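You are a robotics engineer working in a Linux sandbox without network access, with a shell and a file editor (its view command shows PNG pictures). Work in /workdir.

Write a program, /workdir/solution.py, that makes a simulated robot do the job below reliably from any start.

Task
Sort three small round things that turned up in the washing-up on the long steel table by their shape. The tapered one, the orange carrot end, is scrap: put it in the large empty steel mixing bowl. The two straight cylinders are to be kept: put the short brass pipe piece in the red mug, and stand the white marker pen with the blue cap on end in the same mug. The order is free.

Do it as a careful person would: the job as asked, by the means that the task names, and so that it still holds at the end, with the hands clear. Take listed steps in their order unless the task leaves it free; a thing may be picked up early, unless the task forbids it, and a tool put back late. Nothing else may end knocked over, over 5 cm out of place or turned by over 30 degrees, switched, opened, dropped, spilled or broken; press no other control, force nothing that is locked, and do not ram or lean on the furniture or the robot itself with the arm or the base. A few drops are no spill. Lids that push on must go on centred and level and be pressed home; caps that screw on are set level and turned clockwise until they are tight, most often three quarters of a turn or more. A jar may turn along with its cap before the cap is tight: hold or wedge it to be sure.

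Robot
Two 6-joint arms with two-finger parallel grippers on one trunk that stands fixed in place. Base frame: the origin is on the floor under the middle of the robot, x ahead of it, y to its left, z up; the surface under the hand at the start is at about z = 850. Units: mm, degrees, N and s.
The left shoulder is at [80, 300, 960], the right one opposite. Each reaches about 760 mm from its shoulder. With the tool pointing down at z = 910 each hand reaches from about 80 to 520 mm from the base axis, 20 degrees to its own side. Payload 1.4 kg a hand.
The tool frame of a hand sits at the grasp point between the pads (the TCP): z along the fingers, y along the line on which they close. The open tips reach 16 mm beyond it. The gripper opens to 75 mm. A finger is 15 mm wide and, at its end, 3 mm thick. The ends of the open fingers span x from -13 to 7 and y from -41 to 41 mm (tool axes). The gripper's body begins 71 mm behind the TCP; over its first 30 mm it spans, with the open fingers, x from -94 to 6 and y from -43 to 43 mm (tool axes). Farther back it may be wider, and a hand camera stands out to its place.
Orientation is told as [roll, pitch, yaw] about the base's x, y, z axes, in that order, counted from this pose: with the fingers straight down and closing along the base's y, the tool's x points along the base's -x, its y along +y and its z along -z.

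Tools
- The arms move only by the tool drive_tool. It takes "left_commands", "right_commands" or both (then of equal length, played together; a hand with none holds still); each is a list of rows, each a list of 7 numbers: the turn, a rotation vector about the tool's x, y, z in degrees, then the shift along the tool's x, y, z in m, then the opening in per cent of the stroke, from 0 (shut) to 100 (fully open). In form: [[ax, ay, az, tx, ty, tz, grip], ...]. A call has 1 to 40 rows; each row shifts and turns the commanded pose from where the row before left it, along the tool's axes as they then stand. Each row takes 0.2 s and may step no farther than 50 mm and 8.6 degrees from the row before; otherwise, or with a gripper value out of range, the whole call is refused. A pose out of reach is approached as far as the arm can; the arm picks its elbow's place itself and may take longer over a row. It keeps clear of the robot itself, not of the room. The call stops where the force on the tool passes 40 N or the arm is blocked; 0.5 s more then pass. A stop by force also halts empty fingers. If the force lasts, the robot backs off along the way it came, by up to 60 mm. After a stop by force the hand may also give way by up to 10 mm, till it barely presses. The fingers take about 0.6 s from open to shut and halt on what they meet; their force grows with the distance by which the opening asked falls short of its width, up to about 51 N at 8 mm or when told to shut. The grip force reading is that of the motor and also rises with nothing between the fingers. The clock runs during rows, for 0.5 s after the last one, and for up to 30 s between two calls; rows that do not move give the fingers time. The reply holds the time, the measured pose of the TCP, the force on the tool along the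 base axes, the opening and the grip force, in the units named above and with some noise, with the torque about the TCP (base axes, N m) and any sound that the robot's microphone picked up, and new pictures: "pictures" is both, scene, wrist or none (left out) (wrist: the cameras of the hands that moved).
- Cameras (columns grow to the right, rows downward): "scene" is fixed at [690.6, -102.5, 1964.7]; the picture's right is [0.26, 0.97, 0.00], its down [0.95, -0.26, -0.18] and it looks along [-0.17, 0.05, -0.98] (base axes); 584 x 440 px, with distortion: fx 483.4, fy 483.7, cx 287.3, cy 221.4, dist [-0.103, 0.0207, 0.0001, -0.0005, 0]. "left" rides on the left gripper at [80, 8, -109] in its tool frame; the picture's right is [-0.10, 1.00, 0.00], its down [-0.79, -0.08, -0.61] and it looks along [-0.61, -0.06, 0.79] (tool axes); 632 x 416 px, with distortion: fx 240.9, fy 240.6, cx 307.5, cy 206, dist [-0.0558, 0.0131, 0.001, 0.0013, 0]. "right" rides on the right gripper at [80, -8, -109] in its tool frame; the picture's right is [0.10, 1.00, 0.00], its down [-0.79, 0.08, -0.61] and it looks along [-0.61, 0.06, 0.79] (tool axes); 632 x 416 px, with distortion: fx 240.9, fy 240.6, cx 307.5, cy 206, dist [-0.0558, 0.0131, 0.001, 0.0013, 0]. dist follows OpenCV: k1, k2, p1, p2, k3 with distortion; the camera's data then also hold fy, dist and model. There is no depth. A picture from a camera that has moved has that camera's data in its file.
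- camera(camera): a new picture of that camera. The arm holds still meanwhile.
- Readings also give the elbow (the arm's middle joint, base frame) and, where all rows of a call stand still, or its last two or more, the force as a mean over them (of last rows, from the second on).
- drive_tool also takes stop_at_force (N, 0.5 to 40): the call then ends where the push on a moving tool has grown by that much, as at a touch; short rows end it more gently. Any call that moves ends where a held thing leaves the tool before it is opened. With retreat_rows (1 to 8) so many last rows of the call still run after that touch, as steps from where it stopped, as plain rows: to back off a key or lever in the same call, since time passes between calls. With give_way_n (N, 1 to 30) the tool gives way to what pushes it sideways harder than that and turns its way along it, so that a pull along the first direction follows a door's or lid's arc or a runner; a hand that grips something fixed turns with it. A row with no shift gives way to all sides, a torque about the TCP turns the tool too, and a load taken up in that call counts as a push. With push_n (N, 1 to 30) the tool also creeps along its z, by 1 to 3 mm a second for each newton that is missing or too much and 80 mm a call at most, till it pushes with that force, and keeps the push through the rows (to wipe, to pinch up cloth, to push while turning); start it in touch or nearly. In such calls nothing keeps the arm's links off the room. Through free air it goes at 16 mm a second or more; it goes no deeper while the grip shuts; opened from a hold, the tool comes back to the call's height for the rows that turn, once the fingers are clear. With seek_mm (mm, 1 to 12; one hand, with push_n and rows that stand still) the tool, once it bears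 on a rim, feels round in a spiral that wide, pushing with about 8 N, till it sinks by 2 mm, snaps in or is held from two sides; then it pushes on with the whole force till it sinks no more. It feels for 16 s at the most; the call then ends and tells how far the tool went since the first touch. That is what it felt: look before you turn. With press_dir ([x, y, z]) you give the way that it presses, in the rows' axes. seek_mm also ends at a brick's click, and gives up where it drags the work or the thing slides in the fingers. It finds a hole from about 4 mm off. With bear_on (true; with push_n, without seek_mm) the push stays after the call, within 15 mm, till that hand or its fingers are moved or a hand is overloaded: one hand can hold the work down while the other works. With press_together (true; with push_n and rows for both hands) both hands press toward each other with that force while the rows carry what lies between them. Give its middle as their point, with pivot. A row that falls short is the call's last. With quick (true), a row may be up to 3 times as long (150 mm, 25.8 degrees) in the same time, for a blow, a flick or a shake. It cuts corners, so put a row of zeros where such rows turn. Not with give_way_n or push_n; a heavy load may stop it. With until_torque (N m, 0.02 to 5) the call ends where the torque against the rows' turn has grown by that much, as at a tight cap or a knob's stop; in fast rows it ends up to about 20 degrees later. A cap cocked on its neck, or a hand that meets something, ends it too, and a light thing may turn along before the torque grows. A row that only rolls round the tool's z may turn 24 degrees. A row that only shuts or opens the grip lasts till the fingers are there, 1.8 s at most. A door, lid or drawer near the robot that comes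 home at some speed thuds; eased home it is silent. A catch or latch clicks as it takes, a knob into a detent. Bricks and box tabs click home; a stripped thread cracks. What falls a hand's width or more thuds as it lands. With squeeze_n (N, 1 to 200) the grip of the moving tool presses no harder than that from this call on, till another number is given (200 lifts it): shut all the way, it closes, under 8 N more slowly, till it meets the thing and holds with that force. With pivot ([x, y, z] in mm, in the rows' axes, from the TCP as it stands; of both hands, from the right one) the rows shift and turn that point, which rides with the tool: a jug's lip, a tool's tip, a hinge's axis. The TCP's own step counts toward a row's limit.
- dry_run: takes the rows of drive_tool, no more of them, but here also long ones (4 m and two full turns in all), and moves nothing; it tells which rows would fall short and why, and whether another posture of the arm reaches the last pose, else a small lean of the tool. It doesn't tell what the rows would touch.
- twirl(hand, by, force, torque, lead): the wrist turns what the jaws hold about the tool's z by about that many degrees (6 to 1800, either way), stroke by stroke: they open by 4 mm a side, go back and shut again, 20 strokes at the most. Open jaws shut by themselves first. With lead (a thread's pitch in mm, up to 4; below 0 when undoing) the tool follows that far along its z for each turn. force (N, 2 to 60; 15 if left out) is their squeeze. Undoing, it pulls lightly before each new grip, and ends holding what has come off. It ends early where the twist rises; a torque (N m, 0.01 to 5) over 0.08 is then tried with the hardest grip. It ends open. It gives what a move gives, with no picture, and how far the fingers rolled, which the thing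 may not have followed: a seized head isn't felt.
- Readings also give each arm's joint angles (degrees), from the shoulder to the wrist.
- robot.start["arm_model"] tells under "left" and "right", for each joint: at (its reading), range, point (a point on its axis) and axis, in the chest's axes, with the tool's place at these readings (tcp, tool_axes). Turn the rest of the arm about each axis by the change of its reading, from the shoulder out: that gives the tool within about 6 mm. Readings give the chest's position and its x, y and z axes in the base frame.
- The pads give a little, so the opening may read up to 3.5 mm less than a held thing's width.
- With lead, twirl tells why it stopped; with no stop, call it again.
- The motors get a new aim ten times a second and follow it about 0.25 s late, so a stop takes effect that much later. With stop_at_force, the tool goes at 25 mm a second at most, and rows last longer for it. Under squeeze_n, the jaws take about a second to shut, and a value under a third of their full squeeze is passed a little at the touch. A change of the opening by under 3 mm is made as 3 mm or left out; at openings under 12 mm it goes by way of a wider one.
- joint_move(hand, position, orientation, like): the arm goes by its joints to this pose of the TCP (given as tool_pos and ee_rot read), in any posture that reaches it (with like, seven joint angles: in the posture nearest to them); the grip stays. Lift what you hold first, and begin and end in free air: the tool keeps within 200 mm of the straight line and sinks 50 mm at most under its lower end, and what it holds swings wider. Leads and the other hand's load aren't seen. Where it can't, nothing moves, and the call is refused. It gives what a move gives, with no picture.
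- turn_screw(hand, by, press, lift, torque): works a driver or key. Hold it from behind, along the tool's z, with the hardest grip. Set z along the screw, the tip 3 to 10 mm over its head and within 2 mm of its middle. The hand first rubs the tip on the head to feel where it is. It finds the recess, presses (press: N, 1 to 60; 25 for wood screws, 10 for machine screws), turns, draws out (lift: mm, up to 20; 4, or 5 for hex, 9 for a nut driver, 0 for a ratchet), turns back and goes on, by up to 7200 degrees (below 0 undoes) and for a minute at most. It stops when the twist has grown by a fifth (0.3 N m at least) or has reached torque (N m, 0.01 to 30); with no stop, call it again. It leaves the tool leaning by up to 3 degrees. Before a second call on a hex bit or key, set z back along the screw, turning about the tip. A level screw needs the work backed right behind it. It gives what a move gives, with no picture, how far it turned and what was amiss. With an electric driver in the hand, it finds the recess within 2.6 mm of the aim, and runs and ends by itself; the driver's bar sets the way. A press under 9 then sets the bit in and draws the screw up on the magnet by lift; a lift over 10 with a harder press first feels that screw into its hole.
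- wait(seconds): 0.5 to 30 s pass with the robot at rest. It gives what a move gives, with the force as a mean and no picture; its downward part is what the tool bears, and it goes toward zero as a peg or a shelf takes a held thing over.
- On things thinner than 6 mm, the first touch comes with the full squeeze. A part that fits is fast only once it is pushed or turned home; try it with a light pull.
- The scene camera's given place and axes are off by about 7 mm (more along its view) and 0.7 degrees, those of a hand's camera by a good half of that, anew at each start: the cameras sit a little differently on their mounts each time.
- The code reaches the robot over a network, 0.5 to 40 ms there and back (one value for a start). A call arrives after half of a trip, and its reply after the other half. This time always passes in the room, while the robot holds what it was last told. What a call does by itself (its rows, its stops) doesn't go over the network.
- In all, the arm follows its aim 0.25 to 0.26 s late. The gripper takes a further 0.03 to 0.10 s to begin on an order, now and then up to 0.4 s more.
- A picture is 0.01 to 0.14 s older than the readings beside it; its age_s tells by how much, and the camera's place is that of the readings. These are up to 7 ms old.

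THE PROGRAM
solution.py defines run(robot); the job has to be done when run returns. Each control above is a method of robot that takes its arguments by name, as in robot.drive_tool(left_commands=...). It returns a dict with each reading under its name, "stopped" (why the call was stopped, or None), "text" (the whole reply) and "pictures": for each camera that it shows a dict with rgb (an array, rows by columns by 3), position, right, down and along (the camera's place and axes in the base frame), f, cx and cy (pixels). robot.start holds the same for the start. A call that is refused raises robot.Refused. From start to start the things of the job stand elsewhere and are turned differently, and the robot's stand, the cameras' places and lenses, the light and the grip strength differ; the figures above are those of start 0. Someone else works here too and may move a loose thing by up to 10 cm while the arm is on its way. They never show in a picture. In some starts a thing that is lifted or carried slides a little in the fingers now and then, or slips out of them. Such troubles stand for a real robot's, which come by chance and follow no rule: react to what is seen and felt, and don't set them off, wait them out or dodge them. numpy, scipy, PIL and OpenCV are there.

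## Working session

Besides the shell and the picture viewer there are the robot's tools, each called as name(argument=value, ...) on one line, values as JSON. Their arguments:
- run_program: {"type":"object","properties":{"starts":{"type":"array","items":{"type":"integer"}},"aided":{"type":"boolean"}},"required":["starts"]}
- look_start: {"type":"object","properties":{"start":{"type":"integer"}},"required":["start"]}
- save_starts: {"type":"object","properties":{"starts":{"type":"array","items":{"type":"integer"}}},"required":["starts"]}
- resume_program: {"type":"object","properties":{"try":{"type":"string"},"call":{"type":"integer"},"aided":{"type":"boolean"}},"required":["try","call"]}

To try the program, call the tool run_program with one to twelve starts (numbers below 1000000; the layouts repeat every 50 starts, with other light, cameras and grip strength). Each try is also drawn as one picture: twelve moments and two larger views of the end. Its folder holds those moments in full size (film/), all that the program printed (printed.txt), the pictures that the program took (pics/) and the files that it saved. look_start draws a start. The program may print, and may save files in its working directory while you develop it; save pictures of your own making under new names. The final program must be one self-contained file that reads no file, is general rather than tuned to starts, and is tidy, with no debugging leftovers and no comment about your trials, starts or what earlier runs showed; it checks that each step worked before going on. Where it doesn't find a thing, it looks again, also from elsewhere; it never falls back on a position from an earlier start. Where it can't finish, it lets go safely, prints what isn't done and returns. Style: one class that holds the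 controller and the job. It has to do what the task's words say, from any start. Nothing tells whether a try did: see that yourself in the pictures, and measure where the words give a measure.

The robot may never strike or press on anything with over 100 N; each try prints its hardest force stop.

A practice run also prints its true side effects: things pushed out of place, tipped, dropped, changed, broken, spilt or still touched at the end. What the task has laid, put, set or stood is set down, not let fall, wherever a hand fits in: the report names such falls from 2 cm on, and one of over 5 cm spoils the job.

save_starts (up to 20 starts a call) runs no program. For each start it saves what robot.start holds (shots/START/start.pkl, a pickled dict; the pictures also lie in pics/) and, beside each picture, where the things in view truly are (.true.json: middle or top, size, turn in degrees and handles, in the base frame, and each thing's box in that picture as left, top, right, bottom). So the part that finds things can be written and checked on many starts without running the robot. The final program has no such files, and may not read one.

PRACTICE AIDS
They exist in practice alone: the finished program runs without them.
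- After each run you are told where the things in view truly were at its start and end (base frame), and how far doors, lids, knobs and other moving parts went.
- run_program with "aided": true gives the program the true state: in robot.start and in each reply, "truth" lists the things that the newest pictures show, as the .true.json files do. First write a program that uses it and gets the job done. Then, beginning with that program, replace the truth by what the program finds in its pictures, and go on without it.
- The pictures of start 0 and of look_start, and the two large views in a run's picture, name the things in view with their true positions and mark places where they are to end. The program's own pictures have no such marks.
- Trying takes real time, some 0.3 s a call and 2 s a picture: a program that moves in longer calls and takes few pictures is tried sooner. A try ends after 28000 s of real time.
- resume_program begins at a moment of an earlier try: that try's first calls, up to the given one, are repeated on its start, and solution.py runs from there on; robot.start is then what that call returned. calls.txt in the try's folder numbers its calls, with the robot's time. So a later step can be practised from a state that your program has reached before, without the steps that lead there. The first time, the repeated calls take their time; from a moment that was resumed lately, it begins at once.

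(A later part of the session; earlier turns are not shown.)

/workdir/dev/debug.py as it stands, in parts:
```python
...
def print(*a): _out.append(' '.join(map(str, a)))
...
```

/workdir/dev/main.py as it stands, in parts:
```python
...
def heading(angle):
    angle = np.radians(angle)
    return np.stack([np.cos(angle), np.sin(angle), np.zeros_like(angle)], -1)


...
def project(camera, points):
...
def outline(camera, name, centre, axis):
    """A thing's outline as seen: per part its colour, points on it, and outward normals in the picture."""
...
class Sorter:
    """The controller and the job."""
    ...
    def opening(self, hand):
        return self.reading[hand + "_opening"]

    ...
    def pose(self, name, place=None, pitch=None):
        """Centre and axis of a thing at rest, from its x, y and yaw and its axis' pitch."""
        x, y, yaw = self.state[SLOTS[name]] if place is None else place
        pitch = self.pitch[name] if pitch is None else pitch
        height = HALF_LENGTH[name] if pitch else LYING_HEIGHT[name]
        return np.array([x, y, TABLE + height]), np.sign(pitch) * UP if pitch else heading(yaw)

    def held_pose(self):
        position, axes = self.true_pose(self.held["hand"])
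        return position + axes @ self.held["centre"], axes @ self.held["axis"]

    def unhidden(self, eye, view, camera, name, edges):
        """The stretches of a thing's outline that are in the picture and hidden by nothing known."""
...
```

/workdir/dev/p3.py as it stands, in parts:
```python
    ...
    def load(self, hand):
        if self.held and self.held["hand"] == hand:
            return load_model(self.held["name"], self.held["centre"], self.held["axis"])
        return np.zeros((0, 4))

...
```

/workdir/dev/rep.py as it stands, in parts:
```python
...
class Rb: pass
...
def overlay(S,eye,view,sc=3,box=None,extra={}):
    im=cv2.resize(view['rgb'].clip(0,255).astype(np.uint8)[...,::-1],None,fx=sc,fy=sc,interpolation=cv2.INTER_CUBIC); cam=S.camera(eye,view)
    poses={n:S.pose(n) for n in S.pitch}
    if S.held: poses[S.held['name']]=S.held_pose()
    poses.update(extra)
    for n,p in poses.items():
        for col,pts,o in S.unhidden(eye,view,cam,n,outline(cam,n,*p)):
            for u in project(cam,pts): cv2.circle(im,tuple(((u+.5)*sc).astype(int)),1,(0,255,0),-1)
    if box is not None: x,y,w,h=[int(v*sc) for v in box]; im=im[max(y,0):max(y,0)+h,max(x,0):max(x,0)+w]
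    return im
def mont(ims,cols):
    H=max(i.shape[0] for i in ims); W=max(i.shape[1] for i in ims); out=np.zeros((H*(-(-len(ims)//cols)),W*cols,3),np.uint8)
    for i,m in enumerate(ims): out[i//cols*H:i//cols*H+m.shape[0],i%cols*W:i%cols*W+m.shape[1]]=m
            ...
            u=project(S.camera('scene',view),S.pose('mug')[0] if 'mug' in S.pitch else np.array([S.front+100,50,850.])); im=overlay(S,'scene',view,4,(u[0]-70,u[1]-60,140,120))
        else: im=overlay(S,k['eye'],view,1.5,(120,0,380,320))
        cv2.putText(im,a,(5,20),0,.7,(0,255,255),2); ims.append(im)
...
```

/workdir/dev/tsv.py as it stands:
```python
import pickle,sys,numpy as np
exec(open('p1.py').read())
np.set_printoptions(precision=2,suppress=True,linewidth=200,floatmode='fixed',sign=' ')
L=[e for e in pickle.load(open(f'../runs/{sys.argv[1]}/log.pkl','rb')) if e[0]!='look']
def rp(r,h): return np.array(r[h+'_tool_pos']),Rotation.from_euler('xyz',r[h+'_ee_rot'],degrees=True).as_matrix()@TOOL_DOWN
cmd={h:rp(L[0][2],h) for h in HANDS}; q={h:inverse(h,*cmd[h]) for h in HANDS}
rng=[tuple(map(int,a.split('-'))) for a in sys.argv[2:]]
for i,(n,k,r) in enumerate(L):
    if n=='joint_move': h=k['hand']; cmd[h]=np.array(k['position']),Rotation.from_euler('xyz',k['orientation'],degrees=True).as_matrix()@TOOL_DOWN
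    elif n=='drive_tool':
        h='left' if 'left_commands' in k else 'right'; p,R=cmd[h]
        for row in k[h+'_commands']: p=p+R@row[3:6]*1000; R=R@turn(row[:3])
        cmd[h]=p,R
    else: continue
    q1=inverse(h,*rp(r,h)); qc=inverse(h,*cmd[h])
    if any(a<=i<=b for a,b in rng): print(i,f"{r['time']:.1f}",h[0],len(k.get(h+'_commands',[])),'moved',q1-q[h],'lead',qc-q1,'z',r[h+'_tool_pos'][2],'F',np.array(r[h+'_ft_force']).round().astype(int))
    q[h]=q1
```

```bash
cd /workdir/dev && cat > tp.py <<'E'
# pen set-down trace: believed foot rel. to mug per call
exec(open('rep.py').read().split("if __name__")[0])
for run in sys.argv[1:]:
    L=pickle.load(open(f'../runs/{run}/log.pkl','rb')); n=-1; S=None; print(run); last=None
    for name,k,r in L:
        if name=='look':
            rb=Rb(); rb.start=L[0][2]; S=Sorter(rb); S.__dict__.update(pickle.loads(k['pre'])); S.reading=reading; continue
        n+=1
        if 'left_tool_pos' in r: reading=r
        if not S or not S.held or S.held['name']!='pen' or 'mug' not in S.pitch: continue
        S.reading=reading; h=S.held['hand']; c,ax=S.held_pose(); ax=ax*np.sign(ax[2]); m=S.pose('mug')[0]; foot=c-66.5*ax-[m[0],m[1],857]
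        if np.hypot(*foot[:2])>50 or ax[2]<.8 or foot[2]>70 and name!='camera': continue
        T={t['name']:t for t in r.get('truth') or []}; s=''
        if 'mug' in T and 'marker pen' in T:
            tm=np.array(T['mug']['centre'])-17*heading(float(T['mug']['yaw'])); s=f"centre err rel mug {(c-m)-(np.array(T['marker pen']['centre'])-tm)} footz {T['marker pen']['foot_top_z'][0]-857}"
        print(' ',n,name[:3],'foot',foot,'lean',100*ax[:2],'pipe',S.in_mug.get('pipe'),'op',S.opening(h),s)
E
python3 tp.py 011_start0 011_start1 011_start2 | cut -c1-170
```

```text
011_start0
  165 cam foot [ -1.8 -24.4 112. ] lean [-9.6 26.6] pipe [14.8 -5.6] op 17.0 centre err rel mug [-0.8  1.9 -4.2] footz 112.0
  166 cam foot [ -8.2   2.7 111.2] lean [  4.8 -24.2] pipe [14.8 -5.6] op 17.0 centre err rel mug [ 2.3 -4.7 -4.4] footz 112.0
  170 dri foot [-14.8   1.9  69.1] lean [ -1.5 -21.7] pipe [14.8 -5.6] op 17.0 centre err rel mug [ 2.5 -6.8 -5. ] footz 72.0
  171 dri foot [-14.2   4.2  67.8] lean [ -1.4 -21.1] pipe [14.8 -5.6] op 17.0 centre err rel mug [ 3.2 -4.1 -6.2] footz 72.0
  172 dri foot [-15.3   0.6  67.2] lean [ -2.2 -20.6] pipe [14.8 -5.6] op 17.0 centre err rel mug [ 1.6 -8.5 -6.8] footz 72.0
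  173 dri foot [-18.3   3.7  69.3] lean [  0.9 -22.9] pipe [14.8 -5.6] op 17.0 centre err rel mug [ 1.6 -7.6 -5. ] footz 72.0
  183 cam foot [-10.    3.1 107.8] lean [  9.8 -16.9] pipe [14.8 -5.6] op 17.0 centre err rel mug [ 2.7 -2.2 -4. ] footz 110.0
  184 cam foot [ -9.9   3.  107.8] lean [  9.8 -16.9] pipe [14.8 -5.6] op 17.0 centre err rel mug [ 2.9 -2.2 -4. ] footz 110.0
  186 dri foot [-16.4   6.6  69.2] lean [ 10.9 -17.3] pipe [14.8 -5.6] op 17.0 centre err rel mug [ 4.1 -1.  -4.7] footz 71.0
  187 dri foot [-21.4   9.6  51.4] lean [ 10.5 -17.7] pipe [14.8 -5.6] op 17.0 centre err rel mug [ 3.9 -1.2 -5.6] footz 54.0
  188 cam foot [-21.4   9.6  51.4] lean [ 10.5 -17.7] pipe [14.8 -5.6] op 17.0 centre err rel mug [ 3.9 -1.2 -5.6] footz 55.0
  189 cam foot [-21.3   9.7  51.4] lean [ 10.5 -17.8] pipe [14.8 -5.6] op 17.0 centre err rel mug [ 3.9 -1.1 -5.6] footz 55.0
  190 dri foot [-20.9   8.5  35. ] lean [ 10.3 -17.1] pipe [14.8 -5.6] op 17.0 centre err rel mug [ 4.2 -0.9 -4.8] footz 37.0
  191 dri foot [-20.1   8.8  17.8] lean [  9.8 -17.7] pipe [14.8 -5.6] op 17.0 centre err rel mug [ 4.7 -1.  -5. ] footz 20.0
  192 dri foot [-16.5   4.9  16. ] lean [  6.8 -15.3] pipe [14.8 -5.6] op 17.0 centre err rel mug [ 5.2 -2.  -5.4] footz 20.0
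  193 dri foot [-15.9   5.9  15.3] lean [  6.4 -15.4] pipe [14.8 -5.6] op 17.0 centre err rel mug [ 5.5 -1.1 -6.1] footz 20.0
  194 dri foot [-16.2   5.2  15. ] lean [  6.2 -15.3] pipe [14.8 -5.6] op 17.0 centre err rel mug [ 6.1 -1.7 -6.5] footz 20.0
  195 dri foot [-22.    8.4  14.3] lean [ 11.7 -17.4] pipe [14.8 -5.6] op 17.0 centre err rel mug [ 6.9 -3.9 -0.7] footz 12.0
  196 dri foot [-16.4   7.2  41.8] lean [  9.7 -17.5] pipe [14.8 -5.6] op 17.0 centre err rel mug [ 5.2 -4.2  0. ] footz 40.0
  197 dri foot [-13.8   7.3  65.8] lean [  9.8 -17.4] pipe [14.8 -5.6] op 17.0 centre err rel mug [ 5.9 -4.  -0. ] footz 63.0
  206 cam foot [-12.8  -0.1  98.7] lean [ 3.4 -3.4] pipe [14.8 -5.6] op 16.8 centre err rel mug [ 0.6  2.9 -0.8] footz 99.0
  207 cam foot [-13.3   0.2  98.8] lean [ 3.4 -3.4] pipe [14.8 -5.6] op 16.8 centre err rel mug [ 0.2  3.3 -0.8] footz 99.0
  209 dri foot [-17.    0.6  69.7] lean [ 3.3 -3.2] pipe [14.8 -5.6] op 16.8 centre err rel mug [-0.6  1.7 -0.8] footz 70.0
  210 dri foot [-22.   -0.9  49.4] lean [ 3.3 -3.1] pipe [14.8 -5.6] op 16.8 centre err rel mug [-0.7  0.3 -1.2] footz 49.0
  211 cam foot [-22.   -0.9  49.4] lean [ 3.3 -3.1] pipe [14.8 -5.6] op 16.8 centre err rel mug [-0.7  0.3 -1.2] footz 49.0
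  212 dri foot [-21.    0.1  36.6] lean [ 3. -3.] pipe [14.8 -5.6] op 16.8 centre err rel mug [-0.9  1.4 -2. ] footz 38.0
  213 dri foot [-24.2  -1.4  17.7] lean [ 3.8 -2.7] pipe [14.8 -5.6] op 16.8 centre err rel mug [-0.5  0.1 -1.9] footz 19.0
  214 dri foot [-22.7   0.8  -0.2] lean [ 4.5 -3.1] pipe [14.8 -5.6] op 16.8 centre err rel mug [-0.5  1.  -2.8] footz 1.0
  215 dri foot [-22.6  -4.1   1.9] lean [ 3.6 -2.4] pipe [14.8 -5.6] op 16.8 centre err rel mug [-1.1  0.6 -1.6] footz 3.0
  216 dri foot [-20.3  -0.    0.6] lean [ 4. -3.] pipe [14.8 -5.6] op 16.8 centre err rel mug [ 0.5  3.3 -2. ] footz 1.0
  217 dri foot [-20.8   0.4  -0.1] lean [ 3.8 -2.9] pipe [14.8 -5.6] op 16.8 centre err rel mug [ 0.9  2.7 -1.7] footz 0.0
  218 dri foot [-20.3   0.3  -0.2] lean [ 3.5 -2.8] pipe [14.8 -5.6] op 32.8 centre err rel mug [ 2.1 -0.2 -0.7] footz -1.0
  219 dri foot [-34.    7.2   7.4] lean [ 2.8 -2.5] pipe [14.8 -5.6] op 32.8 centre err rel mug [-12.    6.8   6.8] footz -1.0
  220 dri foot [-44.8  14.7  15.6] lean [ 2.8 -2.4] pipe [14.8 -5.6] op 32.8 centre err rel mug [-22.8  14.4  15.1] footz -1.0
011_start1
  154 cam foot [ -6.3  -5.  110.1] lean [-2.5  2.3] pipe [2.1 9.6] op 22.6 centre err rel mug [ 0.8  0.1 11.5] footz 98.0
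  155 cam foot [ -3.1 -10.6 103.9] lean [-4.8  4.4] pipe [2.1 9.6] op 22.6 centre err rel mug [ 2.5 -4.1  5.2] footz 98.0
  157 dri foot [ -5.4 -16.8  67.7] lean [-2.6  3.9] pipe [2.1 9.6] op 22.6 centre err rel mug [ 1.7 -5.6  5.1] footz 63.0
  158 dri foot [ -5.2 -22.2  51.4] lean [-3.   3.7] pipe [2.1 9.6] op 22.6 centre err rel mug [ 1.6 -5.2  4.8] footz 46.0
  159 cam foot [ -5.2 -22.2  51.4] lean [-3.   3.7] pipe [2.1 9.6] op 22.6 centre err rel mug [ 1.6 -5.2  4.8] footz 46.0
  160 cam foot [ -5.4 -22.4  51.4] lean [-3.   3.7] pipe [2.1 9.6] op 22.6 centre err rel mug [ 1.5 -5.4  4.8] footz 46.0
  161 dri foot [ -5.5 -21.5  33.6] lean [-2.4  3.2] pipe [2.1 9.6] op 22.6 centre err rel mug [ 1.8 -4.8  5. ] footz 28.0
  162 dri foot [ -4.3 -21.7  16.4] lean [-2.5  3.2] pipe [2.1 9.6] op 22.6 centre err rel mug [ 1.8 -5.   4.9] footz 11.0
  163 dri foot [ -1.4 -22.3   5.3] lean [-4.3  3.5] pipe [2.1 9.6] op 22.6 centre err rel mug [ 1.6 -5.4  4.7] footz 0.0
  164 dri foot [ -0.7 -23.    5.1] lean [-4.5  3.5] pipe [2.1 9.6] op 22.6 centre err rel mug [ 1.8 -6.   4.5] footz 0.0
  165 dri foot [ -0.4 -21.3   5.1] lean [-4.4  3.6] pipe [2.1 9.6] op 22.6 centre err rel mug [ 1.2 -4.3  4.5] footz 0.0
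  166 dri foot [ -0.8 -22.8   4.7] lean [-4.4  3.7] pipe [2.1 9.6] op 22.6 centre err rel mug [ 0.9 -5.7  4.1] footz 0.0
  167 dri foot [ -0.4 -21.6   4.7] lean [-4.4  3.6] pipe [2.1 9.6] op 22.6 centre err rel mug [ 1.2 -3.6  4.1] footz 0.0
  168 dri foot [  0.4 -23.6   4.7] lean [-5.  4.] pipe [2.1 9.6] op 22.6 centre err rel mug [ 1.6 -5.3  4.1] footz 0.0
  169 dri foot [  1.  -22.4   5.2] lean [-6.1  4. ] pipe [2.1 9.6] op 22.6 centre err rel mug [ 1.5 -4.1  4.5] footz 0.0
  170 dri foot [  0.7 -23.2   5. ] lean [-6.1  4.1] pipe [2.1 9.6] op 22.6 centre err rel mug [ 1.2 -4.9  4.3] footz 0.0
  171 dri foot [  0.7 -23.2   5. ] lean [-6.1  4.1] pipe [2.1 9.6] op 22.6 centre err rel mug [ 1.2 -4.9  4.3] footz 0.0
  172 dri foot [  0.8 -23.5   5.1] lean [-6.3  4.1] pipe [2.1 9.6] op 22.6 centre err rel mug [ 1.2 -5.2  4.4] footz 0.0
  173 dri foot [  1.6 -21.8   5.2] lean [-6.4  4.4] pipe [2.1 9.6] op 22.6 centre err rel mug [ 1.9 -3.2  4.5] footz 0.0
  174 dri foot [  0.5 -24.4   5.2] lean [-6.6  4.3] pipe [2.1 9.6] op 22.6 centre err rel mug [ 1.6 -6.   4.5] footz 0.0
  175 dri foot [-10.1 -18.1   7.2] lean [-3.5  2.5] pipe [2.1 9.6] op 22.6 centre err rel mug [ 2.1 -3.8  6.6] footz 1.0
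  176 dri foot [ -9.9 -18.2  29. ] lean [-2.5  2.9] pipe [2.1 9.6] op 22.2 centre err rel mug [ 2.3 -3.7  6.5] footz 23.0
  177 dri foot [ -3.7 -17.3  49.9] lean [-3.1  3.4] pipe [2.1 9.6] op 22.2 centre err rel mug [ 3.  -3.5  6.3] footz 44.0
  178 dri foot [ -2.7 -14.9  69.9] lean [-3.5  3.6] pipe [2.1 9.6] op 22.2 centre err rel mug [ 2.8 -4.   5.3] footz 64.0
  186 cam foot [ -2.8 -10.9 103. ] lean [5.4 1.3] pipe [2.1 9.6] op 22.2 centre err rel mug [2.6 0.5 3.4] footz 99.0
  187 cam foot [ -2.7 -10.9 103. ] lean [5.4 1.3] pipe [2.1 9.6] op 22.2 centre err rel mug [2.7 0.5 3.4] footz 99.0
  189 dri foot [ -4.9 -18.   69.4] lean [7.9 1.8] pipe [2.1 9.6] op 22.2 centre err rel mug [ 0.2 -2.2  3.6] footz 65.0
  190 dri foot [ -4.6 -22.8  52.8] lean [7.8 1.9] pipe [2.1 9.6] op 22.2 centre err rel mug [ 1.4 -3.   3.1] footz 49.0
  191 cam foot [ -4.6 -22.8  52.8] lean [7.8 1.9] pipe [2.1 9.6] op 22.2 centre err rel mug [ 1.4 -3.   3.1] footz 49.0
  192 cam foot [ -4.5 -22.8  52.8] lean [7.8 1.8] pipe [2.1 9.6] op 22.2 centre err rel mug [ 1.5 -3.   4. ] footz 49.0
  193 dri foot [ -5.3 -21.6  35.7] lean [9.1 2.4] pipe [2.1 9.6] op 22.2 centre err rel mug [ 0.6 -1.4  3.9] footz 31.0
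  194 dri foot [ -4.8 -22.9  17. ] lean [9.3 2.4] pipe [2.1 9.6] op 22.2 centre err rel mug [ 1.2 -1.7  4.2] footz 12.0
  195 dri foot [ -1.9 -22.3   4.5] lean [7.5 3.1] pipe [2.1 9.6] op 22.2 centre err rel mug [ 0.9 -0.7  3.7] footz 0.0
  196 dri foot [ -1.3 -22.8   4. ] lean [7.4 3.2] pipe [2.1 9.6] op 22.2 centre err rel mug [ 1.5 -1.1  3.3] footz 0.0
  197 dri foot [ -0.2 -22.9   4.1] lean [7.1 2.9] pipe [2.1 9.6] op 22.2 centre err rel mug [ 1.4 -1.4  3.4] footz 0.0
  198 dri foot [ -0.3 -23.4   3.9] lean [7.  2.9] pipe [2.1 9.6] op 22.2 centre err rel mug [ 1.2 -1.9  3.2] footz 0.0
  199 dri foot [ -0.  -23.2   3.6] lean [6.9 3. ] pipe [2.1 9.6] op 22.2 centre err rel mug [ 1.4 -1.6  2.9] footz 0.0
  200 dri foot [ -0.3 -23.4   4.2] lean [6.9 3. ] pipe [2.1 9.6] op 22.2 centre err rel mug [ 1.1 -1.8  3.5] footz 0.0
  201 dri foot [  0.6 -23.9   3.3] lean [5.9 3.2] pipe [2.1 9.6] op 22.2 centre err rel mug [ 1.3 -3.2  2.6] footz 0.0
  202 dri foot [  1.2 -22.9   3.8] lean [5.2 3.1] pipe [2.1 9.6] op 22.2 centre err rel mug [ 1.5 -2.3  3.2] footz 0.0
  203 dri foot [  1.4 -23.5   3.8] lean [5.1 2.9] pipe [2.1 9.6] op 22.2 centre err rel mug [ 1.6 -3.   3.2] footz 0.0
  204 dri foot [  1.6 -22.8   3.8] lean [4.8 3. ] pipe [2.1 9.6] op 22.2 centre err rel mug [ 1.7 -2.3  3.2] footz 0.0
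  205 dri foot [  3.  -22.6   5. ] lean [3.8 3.2] pipe [2.1 9.6] op 22.2 centre err rel mug [ 1.4 -1.9  4.5] footz 0.0
  206 dri foot [  2.8 -23.    5.1] lean [3.8 3.2] pipe [2.1 9.6] op 38.5 centre err rel mug [ 2.2 -2.3  4.5] footz 0.0
  207 dri foot [-10.8 -29.   12. ] lean [3.4 3.9] pipe [2.1 9.6] op 38.5 centre err rel mug [-11.8  -7.8  11.4] footz 0.0
  208 dri foot [-26.6 -32.1  17.3] lean [3.5 3.4] pipe [2.1 9.6] op 38.5 centre err rel mug [-27.5 -11.3  16.7] footz 0.0
011_start2
  225 cam foot [ -5.6   9.2 103.1] lean [-1.6  3.4] pipe [ 8.2 -7.5] op 22.5 centre err rel mug [1.1 2.4 0.6] footz 101.0
  226 cam foot [ -8.4   6.8 104.2] lean [ 1.5 -0.6] pipe [ 8.2 -7.5] op 22.5 centre err rel mug [ 0.3 -2.7  2.6] footz 101.0
  228 dri foot [-14.1  10.8  67. ] lean [ 1.2 -1.5] pipe [ 8.2 -7.5] op 22.5 centre err rel mug [ 0.4 -1.2  3.5] footz 63.0
  229 dri foot [-17.   14.3  52.6] lean [ 0.3 -2.2] pipe [ 8.2 -7.5] op 22.5 centre err rel mug [ 1.  -1.2  3. ] footz 49.0
  230 cam foot [-17.   14.3  52.6] lean [ 0.3 -2.2] pipe [ 8.2 -7.5] op 22.5 centre err rel mug [ 1.  -1.2  3. ] footz 49.0
  231 cam foot [-17.   14.4  52.6] lean [ 0.3 -2.2] pipe [ 8.2 -7.5] op 22.5 centre err rel mug [ 0.9 -1.1  3. ] footz 49.0
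  232 dri foot [-16.3  14.2  39.7] lean [-0.5 -2.7] pipe [ 8.2 -7.5] op 22.5 centre err rel mug [ 0.1 -1.6  3.1] footz 36.0
  233 dri foot [-15.7  13.6  19.5] lean [-0.2 -2.4] pipe [ 8.2 -7.5] op 22.5 centre err rel mug [ 0.9 -2.   2.9] footz 16.0
  234 dri foot [-15.7  11.2   3.7] lean [-0.7 -2.1] pipe [ 8.2 -7.5] op 22.5 centre err rel mug [-0.4 -3.2  3.2] footz 0.0
  235 dri foot [-14.9  13.5   3.7] lean [-0.2 -1.8] pipe [ 8.2 -7.5] op 22.5 centre err rel mug [ 0.6 -0.7  3.1] footz 0.0
  236 dri foot [-15.5  11.4   3.6] lean [-0.9 -2. ] pipe [ 8.2 -7.5] op 22.5 centre err rel mug [-0.4 -3.   3.1] footz 0.0
  237 dri foot [-14.8  13.4   3.3] lean [-0.6 -2. ] pipe [ 8.2 -7.5] op 22.5 centre err rel mug [ 0.5 -1.   2.8] footz 0.0
  238 dri foot [-15.9  11.5   3.4] lean [-0.6 -1.9] pipe [ 8.2 -7.5] op 22.5 centre err rel mug [-0.5 -2.8  2.9] footz 0.0
  239 dri foot [-15.   13.3   3.5] lean [-0.7 -1.9] pipe [ 8.2 -7.5] op 22.5 centre err rel mug [ 0.3 -1.   3. ] footz 0.0
  240 dri foot [-14.8  12.4   3.2] lean [-1.2 -1.8] pipe [ 8.2 -7.5] op 22.5 centre err rel mug [ 0.1 -1.8  2.7] footz 0.0
  241 dri foot [-14.7  12.1   3.5] lean [-1.3 -1.7] pipe [ 8.2 -7.5] op 22.5 centre err rel mug [ 0.2 -2.1  3. ] footz 0.0
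  242 dri foot [-14.5  12.1   3.5] lean [-1.5 -1.6] pipe [ 8.2 -7.5] op 22.5 centre err rel mug [ 0.3 -2.   3. ] footz 0.0
  243 dri foot [-14.5  12.1   3.5] lean [-1.5 -1.6] pipe [ 8.2 -7.5] op 22.5 centre err rel mug [ 0.3 -2.   3. ] footz 0.0
  244 dri foot [-13.6  12.4   4.8] lean [-2.3 -1.4] pipe [ 8.2 -7.5] op 22.5 centre err rel mug [ 0.6 -1.6  4.2] footz 0.0
  245 dri foot [-13.5  12.7   4.8] lean [-2.3 -1.4] pipe [ 8.2 -7.5] op 38.4 centre err rel mug [ 0.7 -2.3  4.2] footz 0.0
  246 dri foot [-20.4  28.1  10.3] lean [-2.3 -1.3] pipe [ 8.2 -7.5] op 38.4 centre err rel mug [-6.1 13.2  9.7] footz 0.0
  247 dri foot [-26.5  41.7  17.2] lean [-2.8 -1.4] pipe [ 8.2 -7.5] op 38.4 centre err rel mug [-12.6  26.7  16.6] footz 0.0
```

```bash
cd /workdir/dev && grep -v "look scene" ../runs/011_start0/out.txt | sed -n '/\[16[0-9]\] APPROACH/,/\[20[0-9]\] APPROACH/p' | cut -c1-200; python3 tsv.py 011_start0 167-173 190-195 | cut -c1-180; python3 rep.py 011_start0 165 166 183 188 189 211
```

```text
[161] APPROACH left mug-> sc=15.8 p=[619.2  -2.9 966.2] az=-72 tilt=88 way=[ 10.8  -2.3 105. ] q=[-15.  50.  79. -36. -59.   0.] op=None
    route left n=70 clear=[26. 67. 72. 66. 70. 78. 85. 91. 74. 45.] (0.7s)
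[165] t=331 look left gone=[] | held c=[42.9  0.1 29.9] ax=[ 98.1   3.7 -19. ] sup=0.45 op=17.0 err=[ 4.7 -6.8 -4.4] true=[ 636.  -25. 1037.] (2.2s)
    settle tol=6.5 n=1 bias=[ 0.1 -0.4  4.6] miss=[-0.5 -0.3 -0.8] rot=[-0.   0.1 -0.1]
Setback: the left hand is held up
    route left n=42 clear=[26. 29. 27. 28. 39. 55. 74. 95. 93. 88. 86.] (0.4s)
[178] t=355 look left gone=[] mug[ 3.2 -0.7] | held c=[43.5  0.5 30.1] ax=[ 98.6   1.9 -16.5] sup=0.64 op=16.8 err=[ 4.  -0.5 -8.1] true=[493.  62. 989.] (0.4s)
[179] APPROACH left mug-> sc=18.1 p=[615.8   2.6 967.3] az=-54 tilt=88 way=[ 10.   -4.5 105. ] q=[-18.  42.  94. -44. -38.  -1.] op=None
    route left n=43 clear=[90. 91. 94. 94. 91. 73. 55. 41. 37. 37. 30.] (0.4s)
[183] t=367 look left gone=[] | held c=[43.5  0.5 30.1] ax=[ 98.6   1.9 -16.5] sup=0.35 op=17.0 err=[ 6.  -2.7 -4. ] true=[ 637.  -23. 1034.] (2.2s)
    settle tol=2.5 n=0 bias=[-0.3 -0.4  2.8] miss=[-0.9  0.2 -1.1] rot=[ 0.3  0.2 -0. ]
[188] t=374 look left gone=[] | held c=[43.5  0.5 30.1] ax=[ 98.6   1.9 -16.5] sup=0.30 op=17.0 err=[ 6.9 -1.9 -5.6] true=[625. -18. 979.] (2.4s)
Setback: the left hand is held up
    route left n=43 clear=[ 28.  36.  38.  36.  42.  56.  70.  78.  81.  86. 100.] (0.5s)
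[202] t=400 look left gone=[] | held c=[44.9  0.5 26.1] ax=[97.8  1.2 20.8] sup=0.74 op=16.8 err=[ 2.8  2.1 -0.9] true=[419. 105. 993.] (1.9s)
[203] APPROACH left mug-> sc=23.3 p=[613.5 -13.2 972.6] az=-30 tilt=76 way=[ 11.   0. 105.] q=[-28.  36.  90. -23.  -4.  -2.] op=None
167 334.8 l 4 moved [ 0.05 -0.12  5.65 -4.63 -0.14  0.01] lead [-0.07 -1.08  0.05 -0.42 -0.02  0.16] z 1053.8 F [ 7 -2  0]
168 335.8 l 2 moved [-0.08 -0.66  0.13 -0.09  0.08 -0.03] lead [ 0.03 -0.72 -0.92  0.01 -0.18  0.13] z 1060.0 F [ 2  0 -2]
169 337.1 l 4 moved [-0.02 -0.01  4.43 -4.62  0.02  0.00] lead [ 0.03 -1.09  0.20  0.00 -0.15  0.47] z 1041.4 F [ 5 -1  1]
170 338.5 l 4 moved [-0.06 -0.82  3.47 -4.39 -0.14  0.72] lead [ 0.09 -0.41  1.14  0.59 -0.04 -0.14] z 1037.5 F [ 6 -1  1]
171 339.4 l 2 moved [ 0.32  0.02  0.65 -1.21 -0.12 -0.59] lead [-0.02  1.32  0.98  2.93 -0.01 -0.34] z 1036.1 F [ 1 -1  1]
172 340.4 l 2 moved [-0.31  0.05  0.60 -1.39  0.01 -0.29] lead [-0.23  1.64  1.27  3.75  0.32 -0.15] z 1035.2 F [ 4  0  4]
173 341.7 l 4 moved [ 0.01 -0.24 -2.49  6.06  0.01  1.40] lead [-0.07  0.13 -0.35  1.24  0.06  0.02] z 1038.4 F [-3  1  0]
190 377.8 l 4 moved [ 0.02  1.72  1.58 -3.73 -0.12 -0.39] lead [-0.02  0.43  0.54 -0.78  0.04 -0.22] z 1005.1 F [ 0  0  1]
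191 379.1 l 4 moved [-0.03  1.81  1.16 -2.89 -0.06  0.46] lead [ 0.02  0.41  0.69 -0.98  0.37 -0.09] z 988.0 F [ 0  0  2]
192 380.5 l 4 moved [-0.01  1.16  1.07 -4.85 -0.18 -0.85] lead [ 0.03  1.22  0.75  0.63  0.63  0.02] z 985.4 F [-2  0  4]
193 381.4 l 2 moved [ 0.09  0.07  0.19 -0.36 -0.09  0.17] lead [ 0.17  1.73  0.84  1.89  0.86  0.37] z 984.6 F [-1 -1  5]
194 382.4 l 2 moved [-0.08  0.05  0.19 -0.41  0.09 -0.05] lead [ 0.06  2.16  0.74  2.90  0.99  0.20] z 984.2 F [-1  1  5]
195 383.9 l 5 moved [ 0.01 -1.00 -1.67  6.21  0.25  0.14] lead [-0.08 -1.20 -0.10  0.33  0.75  0.57] z 984.7 F [ 0  0 -4]
165 (set(), set()) {'centre': array([42.9,  0.1, 29.9]), 'axis': array([ 1. ,  0. , -0.2]), 'support': np.float64(0.45055735893838483)}
166 ({'carrot', 'mug'}, set()) {'centre': array([42.9,  0.1, 29.9]), 'axis': array([ 1. ,  0. , -0.2]), 'support': np.float64(0.45055735893838483)}Traceback (most recent call last):
  File "/workdir/dev/rep.py", line 38, in <module>
    u=project(S.camera('scene',view),S.pose('mug')[0] if 'mug' in S.pitch else np.array([S.front+100,50,850.])); im=overlay(S,'scene',view,4,(u[0]-70,u[1]-60,140,120))
                                                                                                                    ~~~~~~~^^^^^^^^^^^^^^^^^^^^^^^^^^^^^^^^^^^^^^^^^^^^
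  File "/workdir/dev/rep.py", line 24, in overlay
    for col,pts,o in S.unhidden(eye,view,cam,n,outline(cam,n,*p)):
                     ~~~~~~~~~~^^^^^^^^^^^^^^^^^^^^^^^^^^^^^^^^^^
  File "<string>", line 544, in unhidden
  File "<string>", line 463, in true_pose
  File "<string>", line 456, in joints
  File "<string>", line 452, in read_pose
KeyError: 'scene_ee_rot'
```

View /workdir/dev/m1.png

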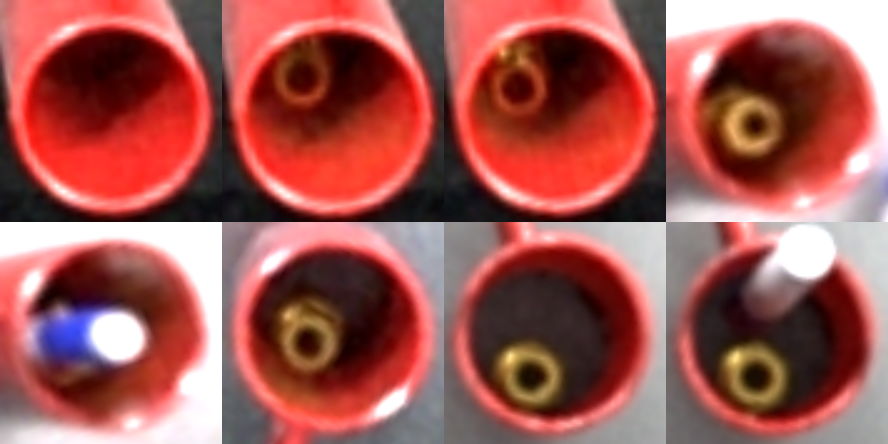

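```bash
cd /workdir/dev && python3 - <<'E'
s=open('rep.py').read()
s=s.replace("""    if S.held: poses[S.held['name']]=S.held_pose()
    poses.update(extra)
    for n,p in poses.items():
        for col,pts,o in S.unhidden(eye,view,cam,n,outline(cam,n,*p)):
""","""    poses.update(extra)
    if S.held and S.held['hand']==eye:
        m=S.mount[eye]; n=S.held['name']
        for col,pts,o in S.unhidden(eye,view,m,n,outline(m,n,S.held['centre'],S.held['axis'])):
            for u in project(m,pts): cv2.circle(im,tuple(((u+.5)*sc).astype(int)),1,(0,0,255),-1)
    for n,p in poses.items():
        for col,pts,o in S.unhidden(eye,view,cam,n,outline(cam,n,*p)):
""").replace("1.5,(120,0,380,320))","1.2,(140,60,330,350))")
open('rep.py','w').write(s)
E
grep -v "look scene" ../runs/011_start0/out.txt | sed -n '/\[14[0-9]\] APPROACH/,/\[16[0-9]\] APPROACH/p' | cut -c1-200;  python3 rep.py 011_start0 161 165 178 183 202 211
```

```text
[143] APPROACH left pen->mug sc=16.4 p=[586.6 279.4 868.3] az=-246 tilt=-18 way=[-5.4 12.4 63.6] q=[  10.   54.   56.   65.  -21. -110.] op=42.0
    route left n=70 clear=[66. 61. 52. 41. 49. 60. 76. 93. 94. 68.] (0.4s)
[147] t=294 look left gone=[] pen[4.6 1.2] (0.5s)
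    settle tol=2.5 n=0 bias=[ 0.1 -1.6  2.5] miss=[ 0.3 -0.6 -0.5] rot=[-0.1  0.   0.1]
[151] t=299 look left gone=[] pen[4.5 1. ] (0.6s)
    settle tol=2.5 n=0 bias=[-0.5 -1.7  0.2] miss=[0.9 0.2 2.3] rot=[-0.1 -0.1  0.1]
[154] t=302 look left gone=[] pen[4.6 0.8] (0.6s)
    settle tol=1.5 n=1 bias=[-0.7 -1.7 -0.6] miss=[-0.1 -1.4  0.4] rot=[ 0.1 -0.  -0.1]
  -> True
[156] opening left 0 -> 17.0 f=29.4
[161] t=311 look left gone=[] | held c=[42.9  1.  29.6] ax=[ 97.6   2.1 -21.7] sup=0.57 op=17.0 err=[  7.   -0.2 -10. ] true=[592. 244. 922.] (2.4s)
[161] APPROACH left mug-> sc=15.8 p=[619.2  -2.9 966.2] az=-72 tilt=88 way=[ 10.8  -2.3 105. ] q=[-15.  50.  79. -36. -59.   0.] op=None
161 (set(), set()) {'centre': array([42.9,  1. , 29.6]), 'axis': array([ 1. ,  0. , -0.2]), 'support': np.float64(0.5730707728774177)}
165 (set(), set()) {'centre': array([42.9,  0.1, 29.9]), 'axis': array([ 1. ,  0. , -0.2]), 'support': np.float64(0.45055735893838483)}
178 ({'mug'}, set()) {'centre': array([43.5,  0.5, 30.1]), 'axis': array([ 1. ,  0. , -0.2]), 'support': np.float64(0.6404187482646891)}
183 (set(), set()) {'centre': array([43.5,  0.5, 30.1]), 'axis': array([ 1. ,  0. , -0.2]), 'support': np.float64(0.3497427607013378)}
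202 (set(), set()) {'centre': array([44.9,  0.5, 26.1]), 'axis': array([1. , 0. , 0.2]), 'support': np.float64(0.742237733231867)}
211 ({'mug'}, set()) {'centre': array([44.8,  0.7, 26.4]), 'axis': array([1. , 0. , 0.2]), 'support': np.float64(0.6506821030435469)}
```

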